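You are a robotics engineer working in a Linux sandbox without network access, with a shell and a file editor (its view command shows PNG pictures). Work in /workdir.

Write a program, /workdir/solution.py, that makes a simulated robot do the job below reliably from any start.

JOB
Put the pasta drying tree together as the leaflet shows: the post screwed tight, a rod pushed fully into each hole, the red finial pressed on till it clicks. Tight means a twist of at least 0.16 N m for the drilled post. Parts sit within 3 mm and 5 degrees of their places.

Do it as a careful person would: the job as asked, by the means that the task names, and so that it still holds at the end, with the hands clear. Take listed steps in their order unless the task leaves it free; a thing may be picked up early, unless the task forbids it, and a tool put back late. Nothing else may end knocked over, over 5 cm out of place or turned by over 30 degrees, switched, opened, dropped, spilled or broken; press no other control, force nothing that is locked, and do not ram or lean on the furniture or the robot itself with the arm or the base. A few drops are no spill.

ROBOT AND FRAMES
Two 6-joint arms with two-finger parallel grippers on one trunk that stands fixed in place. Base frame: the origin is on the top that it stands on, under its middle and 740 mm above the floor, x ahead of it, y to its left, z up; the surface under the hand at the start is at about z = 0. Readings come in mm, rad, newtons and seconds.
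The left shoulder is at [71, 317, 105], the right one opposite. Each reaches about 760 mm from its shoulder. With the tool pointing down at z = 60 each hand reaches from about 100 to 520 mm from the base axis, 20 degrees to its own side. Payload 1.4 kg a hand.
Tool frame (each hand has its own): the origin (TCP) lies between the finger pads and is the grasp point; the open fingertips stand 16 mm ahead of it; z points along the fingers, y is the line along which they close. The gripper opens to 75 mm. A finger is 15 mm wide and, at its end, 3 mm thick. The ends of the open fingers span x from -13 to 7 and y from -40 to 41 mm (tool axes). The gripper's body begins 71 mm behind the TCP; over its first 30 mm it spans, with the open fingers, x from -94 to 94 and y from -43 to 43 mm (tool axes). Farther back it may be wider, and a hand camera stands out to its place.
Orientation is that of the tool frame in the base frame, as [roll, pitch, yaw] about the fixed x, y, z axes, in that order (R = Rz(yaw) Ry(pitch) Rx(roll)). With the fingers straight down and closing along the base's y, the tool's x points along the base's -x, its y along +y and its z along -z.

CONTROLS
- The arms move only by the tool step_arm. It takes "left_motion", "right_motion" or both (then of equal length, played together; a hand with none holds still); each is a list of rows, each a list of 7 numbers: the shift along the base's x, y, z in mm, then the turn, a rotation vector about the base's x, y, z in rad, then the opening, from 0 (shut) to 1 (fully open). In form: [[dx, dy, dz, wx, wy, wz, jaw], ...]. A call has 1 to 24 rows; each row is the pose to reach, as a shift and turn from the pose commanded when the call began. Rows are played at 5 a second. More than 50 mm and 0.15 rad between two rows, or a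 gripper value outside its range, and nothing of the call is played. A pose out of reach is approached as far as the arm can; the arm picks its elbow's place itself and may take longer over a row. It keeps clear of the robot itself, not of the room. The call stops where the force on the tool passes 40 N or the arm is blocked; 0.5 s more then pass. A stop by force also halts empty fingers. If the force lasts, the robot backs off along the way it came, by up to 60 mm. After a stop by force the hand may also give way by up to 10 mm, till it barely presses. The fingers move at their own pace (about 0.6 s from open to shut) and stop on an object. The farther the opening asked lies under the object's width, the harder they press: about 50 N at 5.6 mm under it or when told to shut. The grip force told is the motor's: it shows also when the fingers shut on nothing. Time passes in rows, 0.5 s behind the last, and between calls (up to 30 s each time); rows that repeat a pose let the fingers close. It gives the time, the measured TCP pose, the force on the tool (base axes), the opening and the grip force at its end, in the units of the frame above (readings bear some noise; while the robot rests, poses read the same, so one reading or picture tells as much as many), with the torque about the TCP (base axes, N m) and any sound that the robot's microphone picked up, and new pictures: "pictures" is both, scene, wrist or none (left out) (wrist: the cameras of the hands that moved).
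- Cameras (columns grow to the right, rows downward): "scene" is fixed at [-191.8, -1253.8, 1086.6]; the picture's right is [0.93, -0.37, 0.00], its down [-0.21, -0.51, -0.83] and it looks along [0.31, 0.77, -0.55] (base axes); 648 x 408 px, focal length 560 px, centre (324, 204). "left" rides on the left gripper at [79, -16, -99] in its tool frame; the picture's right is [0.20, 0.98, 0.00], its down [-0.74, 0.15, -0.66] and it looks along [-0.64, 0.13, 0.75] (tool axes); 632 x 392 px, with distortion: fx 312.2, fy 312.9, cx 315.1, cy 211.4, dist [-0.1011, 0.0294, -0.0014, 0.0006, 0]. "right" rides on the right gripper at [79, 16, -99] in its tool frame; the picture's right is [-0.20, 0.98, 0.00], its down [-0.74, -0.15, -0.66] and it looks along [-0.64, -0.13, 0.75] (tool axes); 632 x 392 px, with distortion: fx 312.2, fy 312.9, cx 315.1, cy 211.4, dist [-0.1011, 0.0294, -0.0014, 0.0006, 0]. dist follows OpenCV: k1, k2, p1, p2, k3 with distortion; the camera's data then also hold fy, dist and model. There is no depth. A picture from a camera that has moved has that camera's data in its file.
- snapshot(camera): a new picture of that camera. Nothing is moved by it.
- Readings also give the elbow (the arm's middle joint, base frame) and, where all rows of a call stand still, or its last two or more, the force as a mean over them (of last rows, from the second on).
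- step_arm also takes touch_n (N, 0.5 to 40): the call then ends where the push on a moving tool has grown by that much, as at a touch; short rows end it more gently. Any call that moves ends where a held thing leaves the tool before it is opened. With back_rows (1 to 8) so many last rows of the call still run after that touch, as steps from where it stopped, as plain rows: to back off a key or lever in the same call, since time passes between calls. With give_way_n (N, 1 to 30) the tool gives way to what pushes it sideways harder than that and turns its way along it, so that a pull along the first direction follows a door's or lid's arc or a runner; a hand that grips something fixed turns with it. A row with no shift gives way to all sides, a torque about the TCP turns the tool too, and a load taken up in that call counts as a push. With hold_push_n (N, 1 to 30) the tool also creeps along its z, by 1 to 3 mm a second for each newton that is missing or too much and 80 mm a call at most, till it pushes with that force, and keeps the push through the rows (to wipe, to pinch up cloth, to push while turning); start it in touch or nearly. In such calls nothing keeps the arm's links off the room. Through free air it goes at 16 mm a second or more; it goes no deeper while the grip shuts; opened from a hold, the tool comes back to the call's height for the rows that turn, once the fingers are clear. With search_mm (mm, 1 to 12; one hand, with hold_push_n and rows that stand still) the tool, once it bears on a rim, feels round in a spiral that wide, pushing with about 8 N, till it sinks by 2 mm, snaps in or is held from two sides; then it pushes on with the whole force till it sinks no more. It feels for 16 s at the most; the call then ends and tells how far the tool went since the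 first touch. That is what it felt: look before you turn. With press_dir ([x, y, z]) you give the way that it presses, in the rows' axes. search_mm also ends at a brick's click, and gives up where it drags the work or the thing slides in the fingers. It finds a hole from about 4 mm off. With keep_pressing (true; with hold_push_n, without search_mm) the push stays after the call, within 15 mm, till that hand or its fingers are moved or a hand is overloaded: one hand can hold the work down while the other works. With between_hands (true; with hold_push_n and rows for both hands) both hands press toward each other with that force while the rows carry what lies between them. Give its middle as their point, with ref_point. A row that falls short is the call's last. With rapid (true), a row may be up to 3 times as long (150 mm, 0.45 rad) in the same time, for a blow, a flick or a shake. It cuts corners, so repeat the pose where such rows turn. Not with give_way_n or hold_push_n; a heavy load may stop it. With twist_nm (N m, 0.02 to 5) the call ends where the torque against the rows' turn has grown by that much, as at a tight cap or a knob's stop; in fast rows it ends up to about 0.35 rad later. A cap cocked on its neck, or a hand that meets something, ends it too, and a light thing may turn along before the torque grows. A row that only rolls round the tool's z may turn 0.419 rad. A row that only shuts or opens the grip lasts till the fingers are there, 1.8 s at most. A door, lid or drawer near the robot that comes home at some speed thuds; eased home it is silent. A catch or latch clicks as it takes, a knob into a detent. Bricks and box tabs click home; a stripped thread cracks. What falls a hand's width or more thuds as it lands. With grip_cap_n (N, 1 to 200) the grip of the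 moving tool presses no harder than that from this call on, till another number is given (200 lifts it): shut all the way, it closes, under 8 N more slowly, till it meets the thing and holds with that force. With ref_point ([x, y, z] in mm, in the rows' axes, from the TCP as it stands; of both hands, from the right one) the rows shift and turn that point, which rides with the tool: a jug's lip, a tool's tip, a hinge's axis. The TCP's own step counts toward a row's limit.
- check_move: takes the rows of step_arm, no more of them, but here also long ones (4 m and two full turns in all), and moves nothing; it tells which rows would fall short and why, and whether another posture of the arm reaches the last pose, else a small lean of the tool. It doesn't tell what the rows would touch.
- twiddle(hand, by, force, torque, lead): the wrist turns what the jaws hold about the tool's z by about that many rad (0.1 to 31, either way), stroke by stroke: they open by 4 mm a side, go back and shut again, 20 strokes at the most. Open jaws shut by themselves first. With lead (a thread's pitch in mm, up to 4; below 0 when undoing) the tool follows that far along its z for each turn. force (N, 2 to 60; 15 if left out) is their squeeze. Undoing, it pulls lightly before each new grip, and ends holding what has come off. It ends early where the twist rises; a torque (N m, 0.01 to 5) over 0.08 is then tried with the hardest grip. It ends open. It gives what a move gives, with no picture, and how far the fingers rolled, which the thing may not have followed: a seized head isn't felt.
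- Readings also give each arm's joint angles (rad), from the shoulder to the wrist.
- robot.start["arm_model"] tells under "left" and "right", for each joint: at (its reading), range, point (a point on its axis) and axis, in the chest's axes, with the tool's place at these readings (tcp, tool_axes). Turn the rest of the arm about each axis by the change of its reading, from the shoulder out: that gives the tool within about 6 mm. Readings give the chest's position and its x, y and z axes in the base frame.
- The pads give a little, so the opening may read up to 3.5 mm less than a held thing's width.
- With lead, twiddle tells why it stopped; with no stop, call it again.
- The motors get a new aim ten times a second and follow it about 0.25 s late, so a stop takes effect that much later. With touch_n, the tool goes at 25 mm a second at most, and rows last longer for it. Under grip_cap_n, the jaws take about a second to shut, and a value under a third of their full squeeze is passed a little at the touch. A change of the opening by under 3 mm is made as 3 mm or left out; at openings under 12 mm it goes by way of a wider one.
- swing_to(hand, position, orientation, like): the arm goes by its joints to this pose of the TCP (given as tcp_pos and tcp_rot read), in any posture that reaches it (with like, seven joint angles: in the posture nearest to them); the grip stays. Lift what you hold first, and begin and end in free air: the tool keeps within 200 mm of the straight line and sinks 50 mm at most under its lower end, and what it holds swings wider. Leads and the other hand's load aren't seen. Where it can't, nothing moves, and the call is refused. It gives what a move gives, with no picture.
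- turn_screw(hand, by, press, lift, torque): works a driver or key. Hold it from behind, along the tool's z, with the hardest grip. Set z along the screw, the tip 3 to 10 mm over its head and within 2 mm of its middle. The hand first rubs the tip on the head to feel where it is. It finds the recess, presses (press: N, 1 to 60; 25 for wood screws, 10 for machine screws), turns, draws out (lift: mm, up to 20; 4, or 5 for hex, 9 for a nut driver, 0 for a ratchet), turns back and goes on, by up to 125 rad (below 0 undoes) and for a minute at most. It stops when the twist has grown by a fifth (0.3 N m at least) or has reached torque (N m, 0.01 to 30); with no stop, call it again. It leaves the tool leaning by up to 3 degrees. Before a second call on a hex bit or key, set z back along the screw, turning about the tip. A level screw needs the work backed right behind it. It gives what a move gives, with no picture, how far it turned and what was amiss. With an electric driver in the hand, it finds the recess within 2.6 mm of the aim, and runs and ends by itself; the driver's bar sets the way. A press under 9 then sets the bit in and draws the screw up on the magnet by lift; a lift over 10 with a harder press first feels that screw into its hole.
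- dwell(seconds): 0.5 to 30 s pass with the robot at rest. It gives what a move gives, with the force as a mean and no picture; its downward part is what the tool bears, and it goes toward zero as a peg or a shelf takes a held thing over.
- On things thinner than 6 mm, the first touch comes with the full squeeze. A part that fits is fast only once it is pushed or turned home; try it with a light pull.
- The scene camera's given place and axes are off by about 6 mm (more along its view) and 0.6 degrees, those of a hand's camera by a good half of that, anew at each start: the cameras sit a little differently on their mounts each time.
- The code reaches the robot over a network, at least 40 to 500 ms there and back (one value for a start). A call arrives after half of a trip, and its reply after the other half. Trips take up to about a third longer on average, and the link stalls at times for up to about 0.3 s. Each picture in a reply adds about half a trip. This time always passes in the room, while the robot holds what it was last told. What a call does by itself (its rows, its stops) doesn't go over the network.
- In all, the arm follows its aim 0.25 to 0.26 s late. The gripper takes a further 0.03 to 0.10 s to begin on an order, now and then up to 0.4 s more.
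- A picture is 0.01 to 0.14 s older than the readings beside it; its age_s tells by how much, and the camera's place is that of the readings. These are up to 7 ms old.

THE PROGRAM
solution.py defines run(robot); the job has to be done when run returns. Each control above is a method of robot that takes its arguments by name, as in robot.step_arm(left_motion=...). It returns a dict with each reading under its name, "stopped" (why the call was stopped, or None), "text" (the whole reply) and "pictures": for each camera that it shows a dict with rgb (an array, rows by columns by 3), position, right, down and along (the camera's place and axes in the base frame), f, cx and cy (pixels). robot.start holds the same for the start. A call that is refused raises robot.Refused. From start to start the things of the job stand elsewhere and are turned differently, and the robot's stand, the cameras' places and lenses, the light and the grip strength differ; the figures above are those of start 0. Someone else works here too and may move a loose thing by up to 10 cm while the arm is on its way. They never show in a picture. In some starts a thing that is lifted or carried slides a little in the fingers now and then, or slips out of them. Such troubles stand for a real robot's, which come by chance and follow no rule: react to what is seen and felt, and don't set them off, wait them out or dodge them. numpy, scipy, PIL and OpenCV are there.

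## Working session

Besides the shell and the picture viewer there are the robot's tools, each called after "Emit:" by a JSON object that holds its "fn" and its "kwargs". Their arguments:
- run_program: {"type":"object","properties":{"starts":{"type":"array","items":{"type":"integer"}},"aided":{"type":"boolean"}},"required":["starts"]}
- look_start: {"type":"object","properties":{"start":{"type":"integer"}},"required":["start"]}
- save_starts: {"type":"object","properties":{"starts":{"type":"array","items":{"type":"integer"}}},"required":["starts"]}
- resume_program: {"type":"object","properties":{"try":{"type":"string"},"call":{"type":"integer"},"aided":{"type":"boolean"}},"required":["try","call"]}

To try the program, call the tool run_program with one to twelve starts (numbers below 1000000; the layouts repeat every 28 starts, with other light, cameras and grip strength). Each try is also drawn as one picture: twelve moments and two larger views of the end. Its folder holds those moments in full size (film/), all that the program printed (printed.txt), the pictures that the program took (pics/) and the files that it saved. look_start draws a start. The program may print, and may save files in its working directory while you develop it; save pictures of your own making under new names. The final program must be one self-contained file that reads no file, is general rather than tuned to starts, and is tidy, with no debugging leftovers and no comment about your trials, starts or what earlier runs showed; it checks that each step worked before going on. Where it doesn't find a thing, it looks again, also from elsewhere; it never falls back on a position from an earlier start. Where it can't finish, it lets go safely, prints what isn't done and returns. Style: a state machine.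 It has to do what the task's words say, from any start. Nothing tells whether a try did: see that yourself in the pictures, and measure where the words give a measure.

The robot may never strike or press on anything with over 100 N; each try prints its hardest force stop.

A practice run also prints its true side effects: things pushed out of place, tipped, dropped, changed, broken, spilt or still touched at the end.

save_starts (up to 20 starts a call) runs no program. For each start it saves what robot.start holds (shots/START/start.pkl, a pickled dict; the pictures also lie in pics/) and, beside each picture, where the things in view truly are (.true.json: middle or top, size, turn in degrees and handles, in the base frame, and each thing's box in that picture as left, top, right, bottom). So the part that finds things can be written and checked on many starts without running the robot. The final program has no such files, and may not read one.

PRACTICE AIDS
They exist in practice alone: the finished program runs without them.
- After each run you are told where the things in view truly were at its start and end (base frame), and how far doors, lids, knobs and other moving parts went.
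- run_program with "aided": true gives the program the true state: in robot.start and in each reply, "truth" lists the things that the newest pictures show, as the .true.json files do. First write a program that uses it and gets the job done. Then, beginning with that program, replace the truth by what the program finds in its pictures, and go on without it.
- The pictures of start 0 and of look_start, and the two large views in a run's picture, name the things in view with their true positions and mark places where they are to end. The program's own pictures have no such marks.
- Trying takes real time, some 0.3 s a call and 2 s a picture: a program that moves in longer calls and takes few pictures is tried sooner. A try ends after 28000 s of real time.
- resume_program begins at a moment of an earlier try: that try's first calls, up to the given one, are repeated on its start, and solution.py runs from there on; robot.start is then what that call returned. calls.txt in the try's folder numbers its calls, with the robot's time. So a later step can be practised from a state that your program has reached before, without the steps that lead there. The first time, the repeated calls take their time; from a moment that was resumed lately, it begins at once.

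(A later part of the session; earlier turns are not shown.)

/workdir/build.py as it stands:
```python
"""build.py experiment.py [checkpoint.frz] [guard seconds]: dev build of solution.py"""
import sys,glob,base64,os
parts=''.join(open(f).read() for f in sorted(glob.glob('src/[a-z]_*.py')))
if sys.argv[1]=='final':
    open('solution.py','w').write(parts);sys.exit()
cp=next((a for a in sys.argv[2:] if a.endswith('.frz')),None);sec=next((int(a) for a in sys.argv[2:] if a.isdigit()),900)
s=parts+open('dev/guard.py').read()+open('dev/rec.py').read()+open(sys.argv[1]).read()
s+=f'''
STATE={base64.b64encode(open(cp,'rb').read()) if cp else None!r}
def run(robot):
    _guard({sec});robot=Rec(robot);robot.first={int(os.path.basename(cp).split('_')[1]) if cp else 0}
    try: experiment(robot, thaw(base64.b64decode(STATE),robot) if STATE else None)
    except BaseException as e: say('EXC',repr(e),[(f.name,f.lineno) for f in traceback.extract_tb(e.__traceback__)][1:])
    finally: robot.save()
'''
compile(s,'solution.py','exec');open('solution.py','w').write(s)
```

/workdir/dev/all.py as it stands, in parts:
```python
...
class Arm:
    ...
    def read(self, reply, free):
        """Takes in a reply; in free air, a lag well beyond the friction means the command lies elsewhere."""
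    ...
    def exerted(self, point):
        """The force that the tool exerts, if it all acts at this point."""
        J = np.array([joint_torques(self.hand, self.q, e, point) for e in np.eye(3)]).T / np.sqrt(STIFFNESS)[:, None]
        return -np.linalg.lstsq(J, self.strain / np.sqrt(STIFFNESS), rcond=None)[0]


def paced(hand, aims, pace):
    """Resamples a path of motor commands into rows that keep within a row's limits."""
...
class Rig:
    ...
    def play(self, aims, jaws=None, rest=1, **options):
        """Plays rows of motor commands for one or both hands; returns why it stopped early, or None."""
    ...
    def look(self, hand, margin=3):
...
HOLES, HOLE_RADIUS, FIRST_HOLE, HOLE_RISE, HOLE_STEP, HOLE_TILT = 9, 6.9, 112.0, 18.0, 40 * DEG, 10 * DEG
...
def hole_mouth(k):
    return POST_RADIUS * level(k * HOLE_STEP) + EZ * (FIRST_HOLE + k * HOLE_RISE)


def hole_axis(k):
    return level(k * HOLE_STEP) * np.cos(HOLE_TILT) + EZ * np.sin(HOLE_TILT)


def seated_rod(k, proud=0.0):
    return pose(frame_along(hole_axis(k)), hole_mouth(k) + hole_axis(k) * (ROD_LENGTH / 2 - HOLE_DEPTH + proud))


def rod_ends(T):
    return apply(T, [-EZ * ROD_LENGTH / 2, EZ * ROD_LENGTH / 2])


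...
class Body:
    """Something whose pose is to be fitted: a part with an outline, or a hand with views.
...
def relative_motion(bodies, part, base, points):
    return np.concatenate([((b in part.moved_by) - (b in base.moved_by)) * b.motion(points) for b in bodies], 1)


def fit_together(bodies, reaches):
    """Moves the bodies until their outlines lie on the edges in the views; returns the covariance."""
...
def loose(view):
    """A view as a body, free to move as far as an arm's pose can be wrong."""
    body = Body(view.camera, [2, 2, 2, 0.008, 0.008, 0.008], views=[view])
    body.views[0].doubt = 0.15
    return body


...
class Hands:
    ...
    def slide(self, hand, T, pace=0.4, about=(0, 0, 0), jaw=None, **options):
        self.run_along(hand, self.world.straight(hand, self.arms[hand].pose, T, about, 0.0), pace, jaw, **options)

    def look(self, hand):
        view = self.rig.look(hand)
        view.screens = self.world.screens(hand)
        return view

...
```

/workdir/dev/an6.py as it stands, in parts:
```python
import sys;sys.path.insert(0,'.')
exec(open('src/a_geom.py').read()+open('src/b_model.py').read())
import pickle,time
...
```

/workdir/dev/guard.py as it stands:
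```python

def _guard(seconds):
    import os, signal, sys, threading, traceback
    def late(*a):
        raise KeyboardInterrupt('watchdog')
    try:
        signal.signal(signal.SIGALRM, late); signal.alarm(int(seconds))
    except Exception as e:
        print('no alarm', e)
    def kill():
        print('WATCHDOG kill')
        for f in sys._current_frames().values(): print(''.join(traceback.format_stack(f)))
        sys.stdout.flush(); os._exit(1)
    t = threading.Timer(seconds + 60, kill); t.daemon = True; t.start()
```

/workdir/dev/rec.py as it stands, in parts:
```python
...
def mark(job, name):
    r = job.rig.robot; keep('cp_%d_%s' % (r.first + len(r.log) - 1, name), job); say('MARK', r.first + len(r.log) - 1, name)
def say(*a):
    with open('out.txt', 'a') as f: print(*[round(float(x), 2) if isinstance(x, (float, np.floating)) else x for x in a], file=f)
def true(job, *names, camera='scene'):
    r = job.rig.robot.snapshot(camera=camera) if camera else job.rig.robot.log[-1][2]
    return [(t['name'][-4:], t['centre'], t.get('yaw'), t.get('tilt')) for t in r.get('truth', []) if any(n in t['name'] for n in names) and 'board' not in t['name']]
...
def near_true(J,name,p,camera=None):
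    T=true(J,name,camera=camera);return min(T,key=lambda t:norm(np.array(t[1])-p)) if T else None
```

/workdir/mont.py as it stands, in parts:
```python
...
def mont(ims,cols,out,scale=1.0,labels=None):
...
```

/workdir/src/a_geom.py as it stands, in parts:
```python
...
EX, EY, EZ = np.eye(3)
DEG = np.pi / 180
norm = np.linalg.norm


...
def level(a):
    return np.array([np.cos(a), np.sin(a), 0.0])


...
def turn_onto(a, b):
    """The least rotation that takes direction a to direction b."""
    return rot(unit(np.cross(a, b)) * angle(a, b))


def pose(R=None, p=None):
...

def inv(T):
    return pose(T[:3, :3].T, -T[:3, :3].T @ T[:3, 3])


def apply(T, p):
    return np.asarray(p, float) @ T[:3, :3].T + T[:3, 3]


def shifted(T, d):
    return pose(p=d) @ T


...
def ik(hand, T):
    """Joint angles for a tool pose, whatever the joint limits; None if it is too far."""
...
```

```bash
cd /workdir && cat dev/e1.py dev/e4.py dev/e5.py dev/e6.py dev/t2.py dev/t9.py; cat runs/014_start3/out.txt | head -60
```

```text
def experiment(robot, J):
    J=Hands(robot);rig,W,A=J.rig,J.world,J.arms
    shots=survey(rig);n,pts=calibrate({h:a.model for h,a in A.items()},shots);rig.take(rig.reply);views=[s[3] for s in shots]
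    W.up=upright(views);J.foot=find_foot(views).T;J.post=find_lying_post(views).T;J.rods=[r.T for r in find_rods(views)];b=find_ball(views);J.ball=b and b.T
    W.base=J.foot[:3,3]-W.up*FOOT_HEIGHT;W.clutter=clutter_spheres(pts,W.height(pts))
    say(n,W.up*1000,J.foot[:3,2]*1000,J.foot[:3,3],len(J.rods),J.ball,len(W.clutter),W.height(apply(J.post,[[0,0,0],[0,0,275]])))
    mark(J,'surveyed')
    h='right';a=A[h];ax=J.post[:3,2]
    G=crosswise(apply(J.post,EZ*150),ax,-W.up,-0.1);P=W.above(h,G,70)
    J.go(h,W.reach(h,P),jaw=64);rig.settle(h,P,within=1.5);J.slide(h,G,0.3);say('at',(a.pose-G)[:3,3])
    rig.touching.add(h);say('width',rig.set_jaw(h,0),(a.pose-G)[:3,3],a.strain,extra(rig.reply));J.grip=inv(a.pose)@J.post
    J.carry(h,beads(*apply(J.grip,[EZ*10,EZ*275]),22),2.6)
    J.slide(h,W.above(h,a.pose,80),0.3);say('lift',a.strain,a.force,extra(rig.reply));rig.touching.clear()
    mark(J,'lifted')
    best=[];J.stand_aside('left')
    for yaw in np.arange(-180,180,10)*DEG:
        T=crosswise(J.foot[:3,3]+W.up*(150+50),W.up,level(yaw),-0.1);q=W.reach(h,T)
        if q is not None:best.append((yaw,q,T));say(yaw/DEG,q,W.gaps(h,q,floor=20))
    yaw,q,T=best[-2];J.go(h,q,pace=0.7,floor=25);J.yaw=yaw
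    own=J.look(h);vs=[]
    pts=J.foot[:3,3]+np.outer([0,120],W.up)
    for k in range(2):
        v=J.look_at('left',pts,220,lambda o:2*abs(elevation(o)-0.5)+(k and 0.6*abs(unit(o[:2])@unit((vs[0].eye-pts[0])[:2]))));vs.append(v)
    keep('views',(own,vs,a.pose,J.grip,J.foot));say(true(J,'post','foot'))
    mark(J,'over')
def longest(ok):
    labels,n=ndimage.label(ok)
    return np.nonzero(labels==1+np.bincount(labels)[1:].argmax())[0] if n else np.zeros(0,int)
def plan_strokes(J):
    W=J.world;c=J.foot[:3,3];best=(0,)
    for h in HANDS:
        o=OTHER[h];yaws=heading(c-ARM_BASE[h])+np.arange(2,-2.01,-0.1);sweeps=[]
        for z,p in ((170,-0.1),(250,-0.1),(250,-0.45)):
            Ts=[crosswise(c+W.up*z,W.up,level(y),p) for y in yaws];qs=[W.reach(h,T) for T in Ts];i=longest([q is not None for q in qs])
            if len(i)>3:sweeps.append((z,p,[Ts[k] for k in i],np.array([qs[k] for k in i])))
        for a in heading(c-ARM_BASE[o])+np.arange(-1.8,1.81,0.3):
            for lean in (0.15,0.35,0.5):
                H=crosswise(c-level(a)*55,unit(level(a)-W.up*(level(a)@W.up)),-W.up,lean)@pose(p=[-5,0,-16]);q=W.reach(o,H,0.15)
                if q is None or W.gaps(o,q,width=70,held=(),other=np.zeros((0,4)),touch=['table'],floor=20)[0]<8:continue
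                for z,p,Ts,qs in sweeps:
                    i=longest(W.gaps(h,qs,width=75,held=(),other=W.body(o,q,70),touch=['post'],floor=25)>15)
                    if len(i)-z/100>best[0]:best=(len(i)-z/100,h,H,[Ts[k] for k in i],z,p,a,lean)
    return best
def experiment(robot, J):
    rig,W,A=J.rig,J.world,J.arms;h='right';a=A[h];a.weight=1.5
    def measure(tag,h='right'):
        a=A[h];V=[J.look(h),J.look(OTHER[h])]
        f=fit(V,post_outline,a.pose@J.grip,[4,4,4,.05,.05,.1],(8,4,2,1.5),about=EZ*150);g=fit(V[1:],foot_outline,J.foot,[3,3,1,.003,.003,1e-4])
        J.post=f.T;J.grip=inv(a.pose)@f.T;J.foot=g.T
        say(tag,'rel',f.T[:3,3]-g.T[:3,3],'lean',(f.T[:3,2]-W.up)*1000,'turn',heading(f.T[:3,0])/DEG,f.share,true(J,'post','foot',camera=None))
    def goal(z):return pose(turn_onto(J.post[:3,2],W.up)@J.post[:3,:3],J.foot[:3,3]+W.up*z)@inv(J.grip)
    def wiggle(c):
        rig.touching.add(h);Q=[]
        for s in (1,-1,1,-1):
            rig.play({h:paced(h,np.array([a.aim,c+s*np.array([.04,.04,-.05,.05,.05,.05]),c]),0.3)},rest=3);Q.append(a.aim-a.motors)
        say('wiggle',np.array(Q)*1000,np.mean(Q,0)*1000)
    c0=a.aim.copy();wiggle(c0)
    measure('start')
    for k in range(4):
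        J.slide(h,goal(23),0.3) if not k else rig.play({h:paced(h,np.array([a.aim,a.aim+ik(h,goal(23))-a.q]),.3)});measure('hover')
    rig.play({h:paced(h,np.array([a.aim,a.aim+ik(h,goal(0))-a.q]),.1)});measure('down')
    rig.set_jaw(h,75);J.carry(h);say(true(J,'post','foot'))
    W.things['post']=post_capsules(J.post)
    rig.play({h:paced(h,np.array([a.aim,ik(h,a.command@pose(p=-EZ*70))]),.5)});wiggle(a.aim.copy());rig.touching.clear();rig.take(rig.reply)
    mark(J,'stands')
    J.foot=pose(J.foot[:3,:3],J.post[:3,3]-W.up*(W.height(J.post[:3,3])-24))
    _,h,H,Ts,*rest=plan_strokes(J);say(h,len(Ts),rest);o=OTHER[h];a=A[h]
    J.stand_aside(h);J.go(o,W.reach(o,W.above(o,H,40)),jaw=70,floor=25);J.slide(o,shifted(H,W.up*6),.3);rig.touching.add(o)
    q=ik(o,H);rig.play({o:paced(o,np.array([A[o].aim,A[o].aim_for(q,A[o].way)+joint_torques(o,q,-W.up*12,[5,0,16])/STIFFNESS]),.15)});feel(J,o,'hold')
    J.go(h,W.reach(h,Ts[len(Ts)//2]@pose(p=-EZ*60)),jaw=75,floor=25);J.slide(h,Ts[len(Ts)//2]);qs=np.array([ik(h,T) for T in Ts]);rig.follow(h,qs[:len(Ts)//2][::-1])
    J.Ts,J.h=Ts,h;mark(J,'ready')
    for k in range(30):
        rig.settle(h,Ts[0],within=2,tries=1);rig.touching.add(h);rig.set_jaw(h,0);rig.follow(h,[ik(h,shifted(T,-W.up*3)) for T in Ts[1:]],0.9);e=extra(rig.reply)
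        lag=rotvec(a.pose[:3,:3]@Ts[-1][:3,:3].T)[2]
        say(k,'lag',lag*1000,((a.aim-a.motors)*1000).round(),(a.pose-Ts[-1])[:3,3],rig.reply[h+'_ft_torque'],e,true(J,'post','foot',camera=o))
        if lag>0.06:break
        rig.set_jaw(h,70);rig.touching.discard(h);rig.follow(h,qs[::-1][1:])
    mark(J,'tight')
def experiment(robot, J):
    rig,W,A=J.rig,J.world,J.arms;h='right';a=A[h]
    rig.set_jaw(h,75);rig.touching.clear();rig.take(rig.reply);rig.follow('left',[A['left'].q+[.2,-.1,0,0,0,0]],.4);J.stand_aside('left')
    def see(V,T):
        T=fit(V,lambda e:side_outline(e,POST_RADIUS,5,270,40),T,[15,15,.5,.01,.01,.01],(20,10,4)).T;T=with_holes(V,T)[1]
        f=fit(V,post_outline,T,[3,3,2,.01,.01,.1]);J.post=f.T;W.things['post']=post_capsules(f.T);say('post',f.T[:3,3],heading(f.T[:3,0])/DEG,f.share,f.count)
    J.slide(h,a.pose@pose(p=-EZ*70));resync(J)
    see([J.look(h)],pose(frame_along(W.up),J.foot[:3,3]+[-12,0,0]))
    for F in (4,9,15):
        c=J.post[:3,3]+W.up*180;Ts=[crosswise(c,W.up,level(y),-0.2) for y in np.linspace(1.5,0.7,9)]
        J.slide(h,Ts[0]@pose(p=-EZ*60));J.slide(h,Ts[0]);rig.settle(h,Ts[0]);rig.touching.add(h);rig.set_jaw(h,0);push=(-W.up*F,[0,0,0])
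        rig.follow(h,[a.q],.3,push=push);say(F,'strain',a.strain*100,a.exerted([0,0,0]),true(J,'post','foot'))
        for part in (Ts[1:5],Ts[5:]):
            rig.follow(h,[ik(h,T) for T in part],.5,push=push);n=np.linalg.solve(jacobian(h,a.q),np.r_[0,0,0,-W.up])
            say(F,'lag',rotvec(a.pose[:3,:3]@part[-1][:3,:3].T)*1000,(a.pose-part[-1])[:3,3],'strain',a.strain*100,'twist',-a.strain@n,rig.reply[h+'_ft_torque'],extra(rig.reply)[1:],true(J,'post','foot'))
        rig.follow(h,[a.q],.3);rig.set_jaw(h,75);rig.touching.clear();J.slide(h,a.pose@pose(p=-EZ*60));see([J.look(h)],J.post)
    V=[]
    for hh in HANDS[::-1]:
        for k in range(3):
            az=heading(ARM_BASE[hh]-J.post[:3,3])+(k-1)*0.9
            V.append(J.look_at(hh,apply(J.post,[EZ*100,EZ*285]),150,lambda o:angle(o,unit(level(az)+EZ*(.7 if hh=='left' else .2))),['post']))
        J.stand_aside(hh)
    see(V,J.post);keep('views',(V,J.post));mark(J,'tight')
def experiment(robot, J):
    rig,W,A=J.rig,J.world,J.arms;h='left';o='right';a=A[h];k=6
    R=min(J.rods,key=lambda r:norm(r[:3,3]-[305,497,24]));ax=R[:3,2]*np.sign(R[0,2])
    G=crosswise(R[:3,3],ax,-W.up,0.1)@pose(p=[4,0,-5]);P=W.above(h,G,60)
    J.go(h,W.reach(h,P),jaw=36);J.slide(h,shifted(G,W.up*22));rig.settle(h,shifted(G,W.up*20),within=1.5);J.slide(h,G,.3);say('at',(a.pose-G)[:3,3])
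    rig.touching.add(h);say(rig.set_jaw(h,0));grip=inv(a.pose)@R;grip[1,3]=0;J.slide(h,P);rig.touching.clear();J.carry(h,beads(*rod_ends(grip),7),0.12)
    best=(-1e9,)
    for flip in (0,np.pi):
        g=grip@pose(rot(EX*flip))
        for phi in np.arange(0,6.28,.15):
            Ts=[J.post@seated_rod(k,p)@pose(rot(EZ*phi))@inv(g) for p in (70,0)];qs=[W.reach(h,T,.15) for T in Ts]
            if any(q is None for q in qs) or W.gaps(h,np.array(qs),held=()).min()<15:continue
            sc=-abs(Ts[0][2,2]+.6)+(apply(g,-EZ*85)[0]<0)
            if sc>best[0]:best=(sc,g,phi,qs)
    _,J.grip,J.phi,qs=best;say(qs[0],apply(J.grip,-EZ*85));J.go(h,qs[0])
    mouth=apply(J.post,hole_mouth(k));axis=J.post[:3,:3]@hole_axis(k)
    goal=lambda p:pose(turn_onto((a.pose@J.grip)[:3,2],J.post[:3,:3]@hole_axis(k))@(a.pose@J.grip)[:3,:3],(J.post@seated_rod(k,p))[:3,3])@inv(J.grip)
    J.slide(h,goal(30))
    pts=np.array([mouth-axis*30,mouth+axis*60]);V=[J.look(h)]
    for d in (unit(np.cross(axis,EZ)+axis*.3+EZ*.2),unit(np.cross(axis,EZ)*.6+EZ)):
        V.append(J.look_at(o,pts,150,lambda u:angle(u,d),['post']))
    def measure(V,tag):
        f=fit(V,post_outline,J.post,[2,2,2,.008,.008,.04],(4,2,1.5),about=EZ*200);J.post=f.T
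        r=fit(V,rod_outline,a.pose@J.grip,[2,2,3,.03,.03,1e-4],(5,3,1.5),1.0);J.grip=inv(a.pose)@r.T
        F=pose(np.column_stack([np.cross(EZ,level(k*HOLE_STEP)),np.cross(hole_axis(k),np.cross(EZ,level(k*HOLE_STEP))),hole_axis(k)]),hole_mouth(k));X=inv(J.post@F)@r.T
        say(tag,'tip',apply(X,-EZ*85),'dir',X[:2,2]*1000,f.share,r.share,r.count,'F',a.exerted(apply(J.grip,-EZ*85)),true(J,'post',camera=None),near_true(J,'rod',r.T[:3,3]))
        return apply(X,-EZ*85)
    measure(V,'first');keep('views',(V,J.post,a.pose@J.grip))
    for i in range(5):
        J.slide(h,goal(24),.2,rest=2)
        if norm(measure([J.look(h),J.look(o)],'hover')[:2])<0.8:break
    mark(J,'hover');rig.touching.add(h);c=a.command.copy()
    for d in (4,8,12,16,20,25):
        rig.play({h:paced(h,np.array([a.aim,ik(h,shifted(c,-axis*d))]),.1)});measure([J.look(h),J.look(o)],d)
    mark(J,'in');rig.follow(h,[a.q],.2);rig.set_jaw(h,40);say(true(J,'post',camera=o),near_true(J,'rod',a.pose[:3,3]))
exec(open('dev/off.py').read())
for run in sys.argv[1:]:
    L,views,D=surveyed(run);tr=truth(L,56);ts=[time.time()]
    up=upright(views);ts.append(time.time());foot=find_foot(views);ts.append(time.time());post=find_lying_post(views);ts.append(time.time());rods=find_rods(views);ts.append(time.time());ball=find_ball(views);ts.append(time.time())
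    items=[('pasta tree foot',foot,[0,0,-4]),('drilled post',post,[0,0,143.5]),('red finial',ball,[0,0,0])]+[('beech rod',r,[0,0,0]) for r in rods]
    print('missing',[n for n,f,_ in items if f is None]);items=[i for i in items if i[1] is not None]
    A=[apply(f.T,o) for _,f,o in items];B=[min((np.array(t['centre']) for t in tr if t['name']==n),key=lambda c:norm(c-a)) for (n,_,_),a in zip(items,A)]
    ok=norm(np.array(A)-B,axis=1)<30;G=align(np.array(A)[ok],np.array(B)[ok])
    print(run,np.diff(ts),'up',up*1000,'true up',G[2,:3]*1000,'G',G[:3,3],rotvec(G[:3,:3])*1000)
    for (n,f,o),a,b in zip(items,A,B):print('  ',n[-6:],b,apply(G,a)-b,round(f.share,2),f.count,G[:3,:3]@f.T[:3,2]*100)
    pickle.dump([(n,f.T) for n,f,_ in items],open(f'dev/found_{run}.pkl','wb'))
exec(open('dev/off.py').read())
V,P,R=kept('014_start3','views');m=apply(P,hole_mouth(6));k=6
F=pose(np.column_stack([np.cross(EZ,level(k*HOLE_STEP)),np.cross(hole_axis(k),np.cross(EZ,level(k*HOLE_STEP))),hole_axis(k)]),hole_mouth(k))
for use in ([0],[0,1],[0,2],[0,1,2]):
    C=[loose(V[i]) for i in use];post=Body(P,[3,3,2,.008,.008,.04],post_outline,EZ*200);rod=Body(R,[2,2,3,.03,.03,1e-4],rod_outline,bright=1.,carrier=C[0]);B=[post,rod]+C
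    t=time.time();cov=fit_together(B,(9,4,2,1.5));X=inv(post.T@F)@rod.T;M=relative_motion(B,rod,post,rod_ends(rod.T)[:1])[0]@(post.T@F)[:3,:3]
    print(use,apply(X,-EZ*85),np.sqrt(np.diag(M.T@cov@M)),X[:2,2]*1000,post.share,rod.share,rod.count,time.time()-t,[c.T[:3,3]-V[i].eye for c,i in zip(C,use)])
P,R=post.T,rod.T
mont([show(v,[moved_outline(P,post_outline(apply(inv(P),v.eye)))[:,0],moved_outline(R,rod_outline(apply(inv(R),v.eye)))[:,0]],2,(m,400)) for v in [c.views[0] for c in C]],3,'v/a.png')
at [-1.  -0.9 -0.5]
10.7
[ 0.8 -0.9  1.1 -0.1 -1.1  1.9] [-90.5   0.1  10.5]
first tip [-0.3 -2.1  4.6] dir [ -3.7 -21.7] 0.81 0.7 76 F [-0. -0. -0.] [('post', [296.0, 241.0, 168.0], -76.0, 0)] (' rod', [323.0, 347.0, 261.0], -104.0, 79)
hover tip [ 0.5 -0.6  3.2] dir [ 5.1 -6. ] 0.82 0.59 42 F [-0. -0. -0.] [('post', [296.0, 241.0, 168.0], -76.0, 0)] (' rod', [321.0, 347.0, 264.0], -103.0, 79)
MARK 369 hover
4 tip [-0.4  1.2  2.7] dir [ 9.9 -1. ] 0.86 0.64 46 F [ 2.2 -1.5 -0.2] [('post', [296.0, 241.0, 168.0], -76.0, 0)] (' rod', [320.0, 343.0, 265.0], -103.0, 79)
8 tip [-1.1  1.8  3.1] dir [22.5  1.3] 0.84 0.64 47 F [ 2.  -1.7 -0.1] [('post', [296.0, 241.0, 168.0], -76.0, 0)] (' rod', [320.0, 343.0, 266.0], -102.0, 79)
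12 tip [-2.   1.6  2.4] dir [35.8  3.8] 0.82 0.58 42 F [ 0.2 -1.2 -0.1] [('post', [296.0, 240.0, 168.0], -76.0, 0)] (' rod', [319.0, 342.0, 266.0], -101.0, 79)
16 tip [-1.2  3.   2.5] dir [37.6 -7.3] 0.79 0.65 47 F [ 2.1 -2.6 -0.2] [('post', [296.0, 238.0, 169.0], -76.0, 1)] (' rod', [317.0, 339.0, 268.0], -101.0, 79)
20 tip [-1.2  2.8  1.8] dir [ 52.5 -18.2] 0.82 0.65 48 F [ 2.  -2.4 -0.3] [('post', [296.0, 235.0, 170.0], -76.0, 2)] (' rod', [316.0, 334.0, 270.0], -101.0, 80)
25 tip [-1.2  2.1  1.1] dir [ 61.3 -18.9] 0.77 0.69 51 F [-0.2 -1.  -0.4] [('post', [296.0, 231.0, 171.0], -76.0, 3)] (' rod', [315.0, 329.0, 271.0], -101.0, 80)
MARK 387 in
[('post', [296.0, 241.0, 168.0], -76.0, 0)] (' rod', [321.0, 358.0, 252.0], -100.0, 76)
```

View /workdir/start0/pics/000_scene.png

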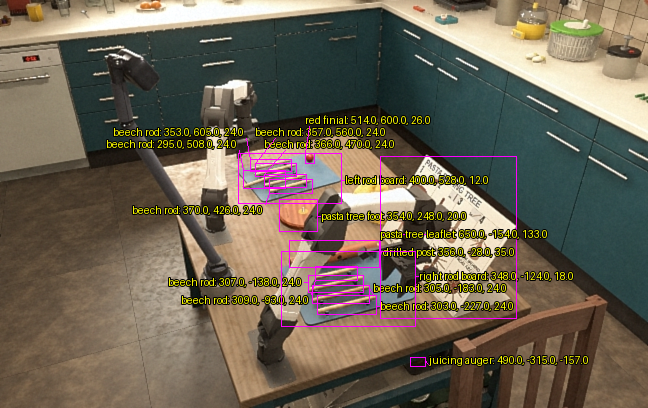

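```bash
cd /workdir && OMP_NUM_THREADS=1 timeout 500 python3 dev/t2.py 007_start3 007_start8 007_start17 2>&1 | sed 's/\. / /g; s/  */ /g'
```

```text
missing []
007_start3 [0.8 1 2 7.8 0.7] up [ 8.8 -3.4 1000 ] true up [ 15.3 -2.3 999.9] G [13.4 -0.8 -6.7] [ -2.1 -15.3 20.1]
 e foot [363 230 20.] [-0.6 -0.5 -0.3] 0.97 766 [ -1 -0 100.]
 d post [364 -25 35.] [-0.6 -0.4 -0.2] 0.94 1484 [99.9 3.6 0.5]
 finial [578 444 18.] [0.7 0.2 0.2] 0.93 269 [ -1.5 0.2 100 ]
 ch rod [311 549 24.] [-0.3 -0.1 0.3] 0.89 414 [100 0.2 0.3]
 ch rod [311 504 24.] [ 0 -0.1 -0.2] 0.89 346 [100 -0 0.7]
 ch rod [ 324 -138 24.] [ 0.3 0.2 -0.1] 0.95 421 [99.9 3.7 0.1]
 ch rod [323 -93 24.] [-0.5 0.1 -0.2] 0.94 435 [99.9 3.8 0.4]
 ch rod [ 326 -183 24.] [-0.1 0.4 0.6] 0.92 340 [99.9 3.5 -1.1]
 ch rod [ 327 -228 24.] [0.7 0.5 0.1] 0.92 353 [99.9 3.6 -0.6]
 ch rod [311 594 24.] [-0.3 -0.1 0.4] 0.85 346 [100 0.3 -0.1]
 ch rod [311 414 24.] [-0.1 -0.2 -0.2] 1.0 278 [100 0.1 0.8]
 ch rod [451 445 14.] [ 0.9 0.1 -0.3] 0.9 469 [ -1.5 100 -2 ]
missing []
007_start8 [0.7 1 4.8 8 0.9] up [ 20.9 0.4 999.8] true up [ 17.4 -3.7 999.8] G [ 7.1 1 -0.8] [ -3.6 -17.5 9.1]
 e foot [ 263 -108 20.] [-0.4 1.3 1.5] 0.96 590 [ 0.2 0.3 100 ]
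 d post [ 343 -279 35.] [0.3 0.8 2.1] 0.94 1407 [100 -0.1 -0.8]
 finial [570 189 18.] [-0.2 1.4 -0.8] 0.86 237 [ -1.7 0.4 100 ]
 ch rod [ 300 -481 24.] [-0.4 1.7 3.7] 0.95 309 [100 0 -1.2]
 ch rod [ 300 -436 24.] [-0.6 1.6 3.5] 0.95 320 [100 -0 -1.1]
 ch rod [ 300 -346 24.] [-0.4 1.6 3 ] 0.92 387 [100 -0.1 -0.8]
 ch rod [300 201 24.] [ 0.2 1.1 -0.1] 0.93 434 [100 -0.1 -0.5]
 ch rod [300 156 24.] [0 1.1 0.3] 0.91 458 [100 -0.2 -0.6]
 ch rod [239 267 14.] [-0.3 1.7 -0 ] 0.86 363 [93.6 35.2 -0.6]
 ch rod [263 356 14.] [ 0 1.5 -0.7] 0.82 326 [-94.7 32.2 0.3]
 ch rod [408 215 14.] [ 1 0.4 -1.3] 0.92 313 [ 4.1 99.9 1.9]
 ch rod [ 392 -387 21.] [150.5 93.7 -11.7] 0.72 363 [ 0.4 100 -0.3]
 ch rod [ 300 -481 24.] [ 1 -15.3 -14.4] 0.72 229 [99.9 0.7 -4.3]
 ch rod [ 392 -387 21.] [-0.3 1 3.2] 0.94 400 [99.1 9.2 -9.9]
missing []
007_start17 [0.7 0.9 1.6 7.9 0.8] up [ 11.7 2.3 999.9] true up [ 12.3 3.1 999.9] G [-6.4 2.1 -1.9] [ 3 -12.3 -19.1]
 e foot [317 214 20.] [-0.7 -0.3 -0.7] 0.93 661 [ -0.5 0.1 100 ]
 d post [367 -31 35.] [ 0.2 -0.9 -1.1] 0.95 1475 [100 1.5 -0 ]
 finial [693 400 18.] [ 1 0.1 -0.1] 0.95 274 [ -1.2 -0.3 100 ]
 ch rod [414 541 24.] [0 1.4 0.2] 0.97 402 [-99.5 9.8 1.3]
 ch rod [405 452 24.] [-0.4 0.6 0.2] 0.97 451 [-99.5 9.9 0.9]
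 ch rod [409 496 24.] [0.2 1.5 0.2] 0.97 400 [-99.5 9.9 1.1]
 ch rod [325 -98 24.] [-0.3 -1 -0.4] 0.9 453 [100 1.7 -0.6]
 ch rod [ 326 -143 24.] [-0.5 -1.2 -0.1] 0.95 432 [100 1.9 -1.5]
 ch rod [ 326 -188 24.] [ 0.3 -1.2 0.2] 0.86 319 [100 1.7 -2.2]
 ch rod [418 586 24.] [0.4 1.3 0.2] 0.9 320 [-99.5 9.8 1.5]
 ch rod [ 327 -233 24.] [-0.1 -0.8 1.3] 0.87 331 [99.9 0.8 -3.6]
 ch rod [400 407 24.] [-0.1 0.6 -0 ] 0.99 422 [-99.5 9.9 0.6]
```

```bash
cd /workdir && cat > dev/e7.py <<'E'
def hole_frame(k):
    s=np.cross(EZ,level(k*HOLE_STEP));return pose(np.column_stack([s,np.cross(hole_axis(k),s),hole_axis(k)]),hole_mouth(k))
def experiment(robot, J):
    rig,W,A=J.rig,J.world,J.arms;h='left';o='right';a=A[h];k=6
    def measure(tag,reaches=(5,3,2,1.5)):
        C=[loose(J.look(h)),loose(J.look(o))];own=C[0].T.copy()
        post=Body(J.post,[3,3,2,.008,.008,.04],post_outline,EZ*200);rod=Body(a.pose@J.grip,[2,2,3,.03,.03,1e-4],rod_outline,bright=1.,carrier=C[0]);B=[post,rod]+C
        cov=fit_together(B,reaches);X=inv(post.T@hole_frame(k))@rod.T;M=relative_motion(B,rod,post,rod_ends(rod.T)[:1])[0]@(post.T@hole_frame(k))[:3,:3]
        G=own@inv(C[0].T);J.post=G@post.T;J.grip=inv(a.pose)@G@rod.T
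        say(tag,'tip',apply(X,-EZ*85),np.sqrt(np.diag(M.T@cov@M)),'dir',X[:2,2]*1000,post.share,rod.share,rod.count,'F',a.exerted(apply(J.grip,-EZ*85)),true(J,'post',camera=None),near_true(J,'rod',rod.T[:3,3]))
        return apply(X,-EZ*85)
    goal=lambda p:pose(turn_onto((a.pose@J.grip)[:3,2],J.post[:3,:3]@hole_axis(k))@(a.pose@J.grip)[:3,:3],(J.post@seated_rod(k,p))[:3,3])@inv(J.grip)
    measure('first',(9,4,2,1.5))
    for i in range(5):
        J.slide(h,goal(24),.2,rest=2)
        if norm(measure('hover')[:2])<0.7:break
    mark(J,'hover');rig.touching.add(h);c=a.command.copy();axis=J.post[:3,:3]@hole_axis(k)
    for d in (4,8,12,16,20,25,30):
        rig.play({h:paced(h,np.array([a.aim,ik(h,shifted(c,-axis*d))]),.1)});measure(d)
    mark(J,'in')
E
python3 build.py dev/e7.py runs/014_start3/cp_369_hover.frz 300
```

```text
(no output)
```

Emit:
{"fn": "resume_program", "kwargs": {"try": "014_start3", "call": 369, "aided": true}}

```text
start 3: the program ran to its end; ended at 653 s after 29 calls; force stops 0; side effects: pt arm is still touched; picture: runs/015_start3/film.png
truly, at the start (base frame, mm): pasta tree foot middle [363.0, 230.0, 20.0], turned 2.0 degrees; beech rod middle [311.0, 414.0, 24.0], turned 0.0 degrees; beech rod middle [451.0, 445.0, 14.0], turned 92.0 degrees; beech rod middle [311.0, 504.0, 24.0], turned 0.0 degrees; beech rod middle [311.0, 549.0, 24.0], turned 0.0 degrees; beech rod middle [311.0, 594.0, 24.0], turned 0.0 degrees; beech rod middle [323.0, -93.0, 24.0], turned 2.0 degrees; beech rod middle [324.0, -138.0, 24.0], turned 2.0 degrees; beech rod middle [326.0, -183.0, 24.0], turned 2.0 degrees; beech rod middle [327.0, -228.0, 24.0], turned 2.0 degrees; drilled post middle [364.0, -25.0, 35.0], turned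 -88.0 degrees; red finial middle [578.0, 444.0, 18.0], turned -135.0 degrees; right rod board middle [364.0, -121.0, 18.0], turned -88.0 degrees; yellow t-shirt middle [598.0, 199.0, 32.0], its own corners (two of the hem, then the upper outer ends) [[519.0, 195.0, 1.0], [591.0, 203.0, 1.0], [647.0, 101.0, 1.0], [543.0, 276.0, 1.0]], the middle of its top edge [682.0, 177.0, 5.0], 21% lying open; left rod board middle [351.0, 514.0, 12.0], turned -90.0 degrees; pasta tree leaflet middle [665.0, -150.0, 133.0], turned -96.0 degrees
truly, at the end (base frame, mm): pasta tree foot middle [296.0, 241.0, 21.0], turned -91.0 degrees; beech rod middle [312.0, 413.0, 24.0], turned 0.0 degrees; beech rod middle [450.0, 444.0, 14.0], turned 92.0 degrees; beech rod middle [327.0, 336.0, 269.0], turned -101.0 degrees; beech rod middle [311.0, 548.0, 24.0], turned 0.0 degrees; beech rod middle [311.0, 593.0, 24.0], turned 0.0 degrees; beech rod middle [323.0, -100.0, 24.0], turned 2.0 degrees; beech rod middle [324.0, -145.0, 24.0], turned 2.0 degrees; beech rod middle [326.0, -190.0, 24.0], turned 2.0 degrees; beech rod middle [327.0, -235.0, 24.0], turned 2.0 degrees; drilled post middle [295.0, 239.0, 168.0], turned -76.0 degrees; red finial middle [578.0, 444.0, 18.0], turned -135.0 degrees; left rod board middle [351.0, 513.0, 12.0], turned -90.0 degrees; yellow t-shirt middle [598.0, 199.0, 32.0], its own corners (two of the hem, then the upper outer ends) [[519.0, 195.0, 1.0], [591.0, 203.0, 1.0], [647.0, 101.0, 1.0], [543.0, 276.0, 1.0]], the middle of its top edge [682.0, 177.0, 5.0], 21% lying open; right rod board middle [364.0, -128.0, 18.0], turned -88.0 degrees
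 (2 * p1 * x * y + p2 * (r2 + 2 * x * x))
solution.py:256: RuntimeWarning: invalid value encountered in add
  u = x * radial + near * (2 * p1 * x * y + p2 * (r2 + 2 * x * x))
solution.py:257: RuntimeWarning: overflow encountered in multiply
  v = y * radial + near * (p1 * (r2 + 2 * y * y) + 2 * p2 * x * y)
solution.py:257: RuntimeWarning: invalid value encountered in add
  v = y * radial + near * (p1 * (r2 + 2 * y * y) + 2 * p2 * x * y)
solution.py:283: RuntimeWarning: invalid value encountered in cast
  u, v = np.round(uv[..., 0]).astype(int), np.round(uv[..., 1]).astype(int)
  multiply(a1, b2, out=cp0)
  tmp = np.multiply(a2, b1, out=...)
  cp0 -= tmp
  multiply(a2, b0, out=cp1)
  multiply(a0, b2, out=tmp)
  cp1 -= tmp
  multiply(a0, b1, out=cp2)
  multiply(a1, b0, out=tmp)
  cp2 -= tmp
 ** On entry to DLASCL parameter number  4 had an illegal value
 ** On entry to DLASCL parameter number  4 had an illegal value
```

```bash
cd /workdir && ./o
```

```text
== runs/015_start3
numpy/linalg/_linalg.py:2792: RuntimeWarning: overflow encountered in dot
 sqnorm = x.dot(x)
numpy/linalg/_linalg.py:2828: RuntimeWarning: overflow encountered in multiply
 s = (x.conj() * x).real
solution.py:253: RuntimeWarning: overflow encountered in multiply
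 r2 = np.minimum(x * x + y * y 2.5)
solution.py:256: RuntimeWarning: overflow encountered in multiply
 u = x * radial + near * (2 * p1 * x * y + p2 * (r2 + 2 * x * x))
solution.py:256: RuntimeWarning: invalid value encountered in add
 u = x * radial + near * (2 * p1 * x * y + p2 * (r2 + 2 * x * x))
solution.py:257: RuntimeWarning: overflow encountered in multiply
 v = y * radial + near * (p1 * (r2 + 2 * y * y) + 2 * p2 * x * y)
solution.py:257: RuntimeWarning: invalid value encountered in add
 v = y * radial + near * (p1 * (r2 + 2 * y * y) + 2 * p2 * x * y)
solution.py:283: RuntimeWarning: invalid value encountered in cast
 u v = np.round(uv[... 0]).astype(int) np.round(uv[... 1]).astype(int)
numpy/_core/numeric.py:1753: RuntimeWarning: overflow encountered in multiply
 multiply(a1 b2 out=cp0)
numpy/_core/numeric.py:1754: RuntimeWarning: overflow encountered in multiply
 tmp = np.multiply(a2 b1 out=...)
numpy/_core/numeric.py:1755: RuntimeWarning: invalid value encountered in subtract
 cp0 -= tmp
numpy/_core/numeric.py:1756: RuntimeWarning: overflow encountered in multiply
 multiply(a2 b0 out=cp1)
numpy/_core/numeric.py:1757: RuntimeWarning: overflow encountered in multiply
 multiply(a0 b2 out=tmp)
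numpy/_core/numeric.py:1758: RuntimeWarning: invalid value encountered in subtract
 cp1 -= tmp
numpy/_core/numeric.py:1759: RuntimeWarning: overflow encountered in multiply
 multiply(a0 b1 out=cp2)
numpy/_core/numeric.py:1760: RuntimeWarning: overflow encountered in multiply
 multiply(a1 b0 out=tmp)
numpy/_core/numeric.py:1761: RuntimeWarning: invalid value encountered in subtract
 cp2 -= tmp
 ** On entry to DLASCL parameter number 4 had an illegal value
 ** On entry to DLASCL parameter number 4 had an illegal value
first tip [ 3.6 -1 4.7] [2.6 0.7 1.2] dir [ 2.5 -3.4] 0.89 0.64 44 F [-0 -0 -0.] [(post [296 241 168] -76 0)] ( rod [322 347 264] -104 77)
hover tip [2.2 0.4 4.5] [2.7 0.8 1.2] dir [0 8.2] 0.87 0.65 47 F [-0 -0 -0.] [(post [296 241 168] -76 0)] ( rod [325 345 266] -104 78)
hover tip [ 1.8 -0.9 5.8] [3 0.9 1.4] dir [-0.4 -6.1] 0.86 0.69 48 F [-0 -0 -0.] [(post [296 241 168] -76 0)] ( rod [327 345 265] -104 78)
hover tip [ 0.8 -1.5 5.2] [3 0.9 1.4] dir [-3.8 -4.4] 0.87 0.59 41 F [-0 -0 -0.] [(post [296 241 168] -76 0)] ( rod [328 343 264] -104 77)
hover tip [ 1 -0.9 3.1] [3.1 0.9 1.4] dir [-4.2 -0.5] 0.87 0.58 39 F [-0 -0 -0.] [(post [296 241 168] -76 0)] ( rod [328 341 264] -104 77)
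hover tip [0.2 0 5.1] [3 0.9 1.4] dir [-0.9 -0.8] 0.87 0.59 39 F [-0 -0 -0.] [(post [296 241 168] -76 0)] ( rod [329 343 265] -103 77)
MARK 386 hover
4 tip [ 0.5 -0.3 4.8] [3 0.8 1.5] dir [-16.2 -1 ] 0.92 0.63 42 F [ 0.4 -0.3 0 ] [(post [296 241 168] -76 0)] ( rod [329 340 267] -103 77)
8 tip [ 18.4 -677.7 53.2] [6.8 3.8 6.6] dir [-268.5 -150.5] 0.22 0.46 32 F [-0.2 -0.3 0 ] [(post [296 241 168] -76 0)] ( rod [329 339 267] -102 77)
12 tip [-5.7e+62 -1.2e+64 2.4e+63] [6.3e+74 1.3e+76 2.6e+75] dir [-2.8e+46 -5.6e+47] 0 0.53 18 F [-1.4 0.1 0.4] [(post [296 241 168] -76 0)] ( rod [328 338 268] -101 77)
EXC LinAlgError(SVD did not converge in Linear Least Squares) [(experiment 1445) (measure 1436) (exerted 557) (lstsq 2564) (_raise_linalgerror_lstsq 175)]
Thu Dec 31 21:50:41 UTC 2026
```

```bash
cd /workdir && ls runs/015_start3/pics | head -30 && cat mont.py && python3 -c "
from mont import mont
import cv2,glob
F=sorted(glob.glob('runs/015_start3/pics/*_left.png'));G=sorted(glob.glob('runs/015_start3/pics/*_right.png'))
mont([cv2.imread(f)[::-1,::-1] for f in (F[0],G[1],F[5],G[6])],2,'v/a.png')"
```

```text
422_right.json
422_right.png
423_left.json
423_left.png
424_right.json
424_right.png
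426_left.json
426_left.png
427_right.json
427_right.png
429_left.json
429_left.png
430_right.json
430_right.png
432_left.json
432_left.png
433_right.json
433_right.png
435_left.json
435_left.png
436_right.json
436_right.png
438_left.json
438_left.png
439_right.json
439_right.png
441_left.json
441_left.png
442_right.json
442_right.png
import sys,cv2,numpy as np
def mont(ims,cols,out,scale=1.0,labels=None):
    ims=[cv2.imread(i) if isinstance(i,str) else i for i in ims]
    ims=[cv2.resize(i,None,fx=scale,fy=scale,interpolation=cv2.INTER_CUBIC if scale>1 else cv2.INTER_AREA) if scale!=1 else i.copy() for i in ims]
    h=max(i.shape[0] for i in ims);w=max(i.shape[1] for i in ims)
    rows=(len(ims)+cols-1)//cols
    M=np.zeros((rows*h,cols*w,3),np.uint8)
    for k,i in enumerate(ims):
        if i.ndim==2:i=cv2.cvtColor(i,cv2.COLOR_GRAY2BGR)
        if labels: cv2.putText(i,str(labels[k]),(4,16),0,0.55,(0,255,0),2)
        M[k//cols*h:k//cols*h+i.shape[0],k%cols*w:k%cols*w+i.shape[1]]=i
    cv2.imwrite(out,M)
if __name__=='__main__':
    mont(sys.argv[4:],int(sys.argv[2]),sys.argv[1],float(sys.argv[3]),[a.split('/')[-1][:-4] for a in sys.argv[4:]])
```

View /workdir/v/a.png

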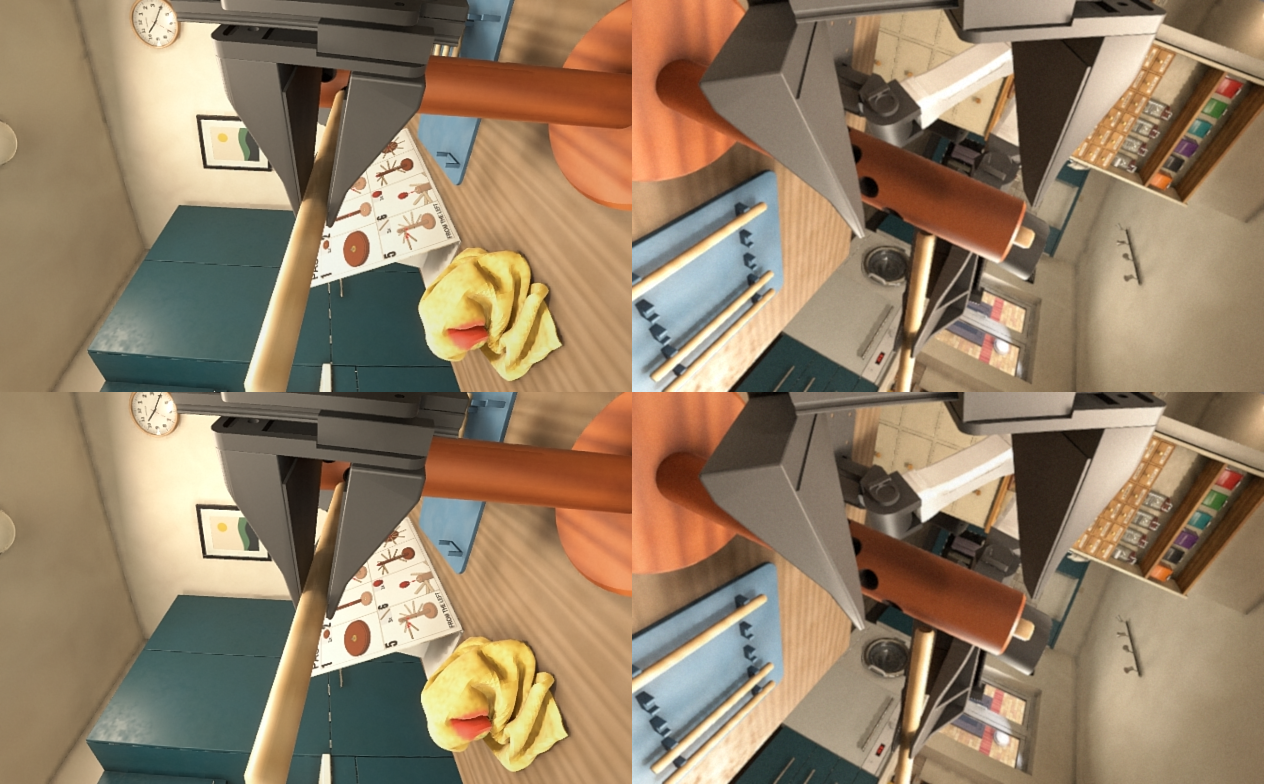

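```bash
cd /workdir && python3 - <<'E'
import re
s=open('src/a_geom.py').read()
s=s.replace("""def inv(T):
    return pose(T[:3, :3].T, -T[:3, :3].T @ T[:3, 3])


""","").replace("norm = np.linalg.norm\n","norm, inv = np.linalg.norm, np.linalg.inv\n")
open('src/a_geom.py','w').write(s)
s=open('dev/e7.py').read()
s=s.replace("post=Body(J.post,[3,3,2,.008,.008,.04],post_outline,EZ*200);rod=Body(a.pose@J.grip,[2,2,3,.03,.03,1e-4]","post=Body(P0,[3,3,2,.008,.008,.04],post_outline,EZ*200);rod=Body(a.pose@G0,[1,1,3,.02,.02,1e-4]")
s=s.replace("        G=own@inv(C[0].T);J.post=G@post.T;J.grip=inv(a.pose)@G@rod.T\n","")
s=s.replace("a=A[h];k=6\n","a=A[h];k=6;P0,G0=J.post,J.grip;HF=(P0@hole_frame(k))[:3,:3]\n")
s=s[:s.index("    goal=")]+'''    t=measure('first',(9,4,2,1.5));T=a.pose.copy()
    for i in range(3):
        T=shifted(T,-HF[:,1]*t[1]);J.slide(h,T,.2,rest=2);t=measure('hover',(9,4,2,1.5))
        if abs(t[1])<0.5:break
    mark(J,'hover');rig.touching.add(h);c=a.command.copy()
    for x,d in ((0,4),(0,8),(0,12),(3,12),(-3,12),(6,14),(-6,14),(0,18),(0,22),(0,26),(0,30)):
        rig.play({h:paced(h,np.array([a.aim,ik(h,shifted(c,HF@[x,0,-d]))]),.1)});measure((x,d),(9,4,2,1.5))
    mark(J,'in')
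'''
open('dev/e7.py','w').write(s)
E
sed -i 's#cat $r/printed.txt $r/out.txt 2>/dev/null#(grep -v "Warning\\|^  " $r/printed.txt | head -30; cat $r/out.txt) 2>/dev/null#' o
python3 build.py dev/e7.py runs/014_start3/cp_369_hover.frz 300
```

```text
(no output)
```

Emit:
{"fn": "resume_program", "kwargs": {"try": "014_start3", "call": 369, "aided": true}}

```text
start 3: the program ran to its end; ended at 665 s after 44 calls; force stops 0; side effects: pt arm is still touched; picture: runs/016_start3/film.png
truly, at the start (base frame, mm): pasta tree foot middle [363.0, 230.0, 20.0], turned 2.0 degrees; beech rod middle [311.0, 414.0, 24.0], turned 0.0 degrees; beech rod middle [451.0, 445.0, 14.0], turned 92.0 degrees; beech rod middle [311.0, 504.0, 24.0], turned 0.0 degrees; beech rod middle [311.0, 549.0, 24.0], turned 0.0 degrees; beech rod middle [311.0, 594.0, 24.0], turned 0.0 degrees; beech rod middle [323.0, -93.0, 24.0], turned 2.0 degrees; beech rod middle [324.0, -138.0, 24.0], turned 2.0 degrees; beech rod middle [326.0, -183.0, 24.0], turned 2.0 degrees; beech rod middle [327.0, -228.0, 24.0], turned 2.0 degrees; drilled post middle [364.0, -25.0, 35.0], turned -88.0 degrees; red finial middle [578.0, 444.0, 18.0], turned -135.0 degrees; right rod board middle [364.0, -121.0, 18.0], turned -88.0 degrees; yellow t-shirt middle [598.0, 199.0, 32.0], its own corners (two of the hem, then the upper outer ends) [[519.0, 195.0, 1.0], [591.0, 203.0, 1.0], [647.0, 101.0, 1.0], [543.0, 276.0, 1.0]], the middle of its top edge [682.0, 177.0, 5.0], 21% lying open; left rod board middle [351.0, 514.0, 12.0], turned -90.0 degrees; pasta tree leaflet middle [665.0, -150.0, 133.0], turned -96.0 degrees
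truly, at the end (base frame, mm): pasta tree foot middle [295.0, 244.0, 24.0], turned -90.0 degrees; beech rod middle [312.0, 413.0, 24.0], turned 0.0 degrees; beech rod middle [450.0, 444.0, 14.0], turned 92.0 degrees; beech rod middle [314.0, 327.0, 265.0], turned -101.0 degrees; beech rod middle [311.0, 548.0, 24.0], turned 0.0 degrees; beech rod middle [311.0, 593.0, 24.0], turned 0.0 degrees; beech rod middle [323.0, -100.0, 24.0], turned 2.0 degrees; beech rod middle [324.0, -145.0, 24.0], turned 2.0 degrees; beech rod middle [326.0, -190.0, 24.0], turned 2.0 degrees; beech rod middle [327.0, -235.0, 24.0], turned 2.0 degrees; drilled post middle [294.0, 234.0, 171.0], turned -75.0 degrees; red finial middle [578.0, 444.0, 18.0], turned -135.0 degrees; left rod board middle [351.0, 513.0, 12.0], turned -90.0 degrees; yellow t-shirt middle [598.0, 199.0, 32.0], its own corners (two of the hem, then the upper outer ends) [[519.0, 195.0, 1.0], [591.0, 203.0, 1.0], [647.0, 101.0, 1.0], [543.0, 276.0, 1.0]], the middle of its top edge [682.0, 177.0, 5.0], 21% lying open; right rod board middle [364.0, -128.0, 18.0], turned -88.0 degrees
```

```bash
cd /workdir && ./o
```

```text
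== runs/016_start3
first tip [ 2.6 -0.8 4.4] [2 0.6 1 ] dir [ 5.6 -3.3] 0.92 0.6 42 F [-0 -0 -0.] [(post [296 241 168] -76 0)] ( rod [322 347 264] -104 77)
hover tip [1.8 3.3 4.4] [2.1 0.6 1.1] dir [26.5 4.1] 0.88 0.86 62 F [-0 -0 -0.] [(post [296 241 168] -76 0)] ( rod [322 347 264] -104 77)
hover tip [1.9 1 4.2] [1.9 0.6 1 ] dir [23.2 19.3] 0.89 0.89 63 F [-0 -0 -0.] [(post [296 241 168] -76 0)] ( rod [322 347 263] -104 78)
hover tip [ 2 -0 4.1] [1.9 0.6 1 ] dir [24.1 6.5] 0.89 0.9 65 F [-0 -0 -0.] [(post [296 241 168] -76 0)] ( rod [322 347 261] -104 77)
MARK 380 hover
(0 4) tip [ 1 -0.6 3 ] [2.1 0.6 1.2] dir [20.4 8.7] 0.89 0.92 66 F [ 1.7 -1.4 -0.1] [(post [296 241 168] -76 0)] ( rod [322 344 260] -104 78)
(0 8) tip [ 1.5 0.8 -1 ] [2.1 0.6 1.4] dir [21.5 14.4] 0.89 0.86 63 F [ 3.2 -2.4 -0.3] [(post [296 241 168] -76 0)] ( rod [320 341 261] -104 78)
(0 12) tip [ 1 -0.4 -6.5] [2 0.7 1.3] dir [27.6 11.4] 0.88 0.84 63 F [ 1.6 -1.7 -0.1] [(post [296 241 168] -76 0)] ( rod [320 338 259] -104 78)
(3 12) tip [ 1.6 -0.5 -6.5] [2 0.6 1.4] dir [32.1 11.2] 0.89 0.82 62 F [-2.8 1 -0 ] [(post [295 241 168] -76 0)] ( rod [318 338 259] -103 78)
(-3 12) tip [ 0.8 -0.5 -7.4] [2.1 0.7 1.4] dir [26.8 9 ] 0.92 0.79 60 F [ 2.1 -1.6 -0.1] [(post [297 240 169] -76 1)] ( rod [321 336 260] -103 78)
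(6 14) tip [ 1.9 -0.4 -6 ] [2 0.7 1.3] dir [39.7 4.5] 0.87 0.84 66 F [-3.1 0.4 -0.1] [(post [294 243 168] -75 0)] ( rod [315 340 259] -102 78)
(-6 14) tip [-1 1 -9.8] [2.1 0.7 1.4] dir [31.5 3.6] 0.86 0.76 57 F [ 5.2 -3.7 -0.3] [(post [298 239 170] -76 2)] ( rod [322 333 262] -103 78)
(0 18) tip [ 0.6 -0.4 -8.4] [2.1 0.7 1.4] dir [38.1 -9.6] 0.91 0.83 64 F [-0.3 -0.3 -0.7] [(post [296 238 170] -76 2)] ( rod [318 333 262] -103 78)
(0 22) tip [ -0.5 -2.2 -10.4] [2 0.7 1.3] dir [2.4 3.6] 0.76 0.53 42 F [ 2.6 -2.7 -0.7] [(post [295 238 170] -75 2)] ( rod [316 333 262] -102 78)
(0 26) tip [-1.7 1.2 -8.8] [2.1 0.7 1.3] dir [17.3 6.4] 0.77 0.81 64 F [ 1 -2.1 -1.1] [(post [295 236 170] -75 3)] ( rod [316 330 264] -102 79)
(0 30) tip [ -1.8 -1.6 -10.4] [2.1 0.7 1.3] dir [14.6 -2.1] 0.7 0.61 50 F [ 0.7 -2.1 -1.4] [(post [294 234 171] -75 4)] ( rod [314 327 265] -101 79)
MARK 413 in
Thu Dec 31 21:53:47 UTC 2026
```

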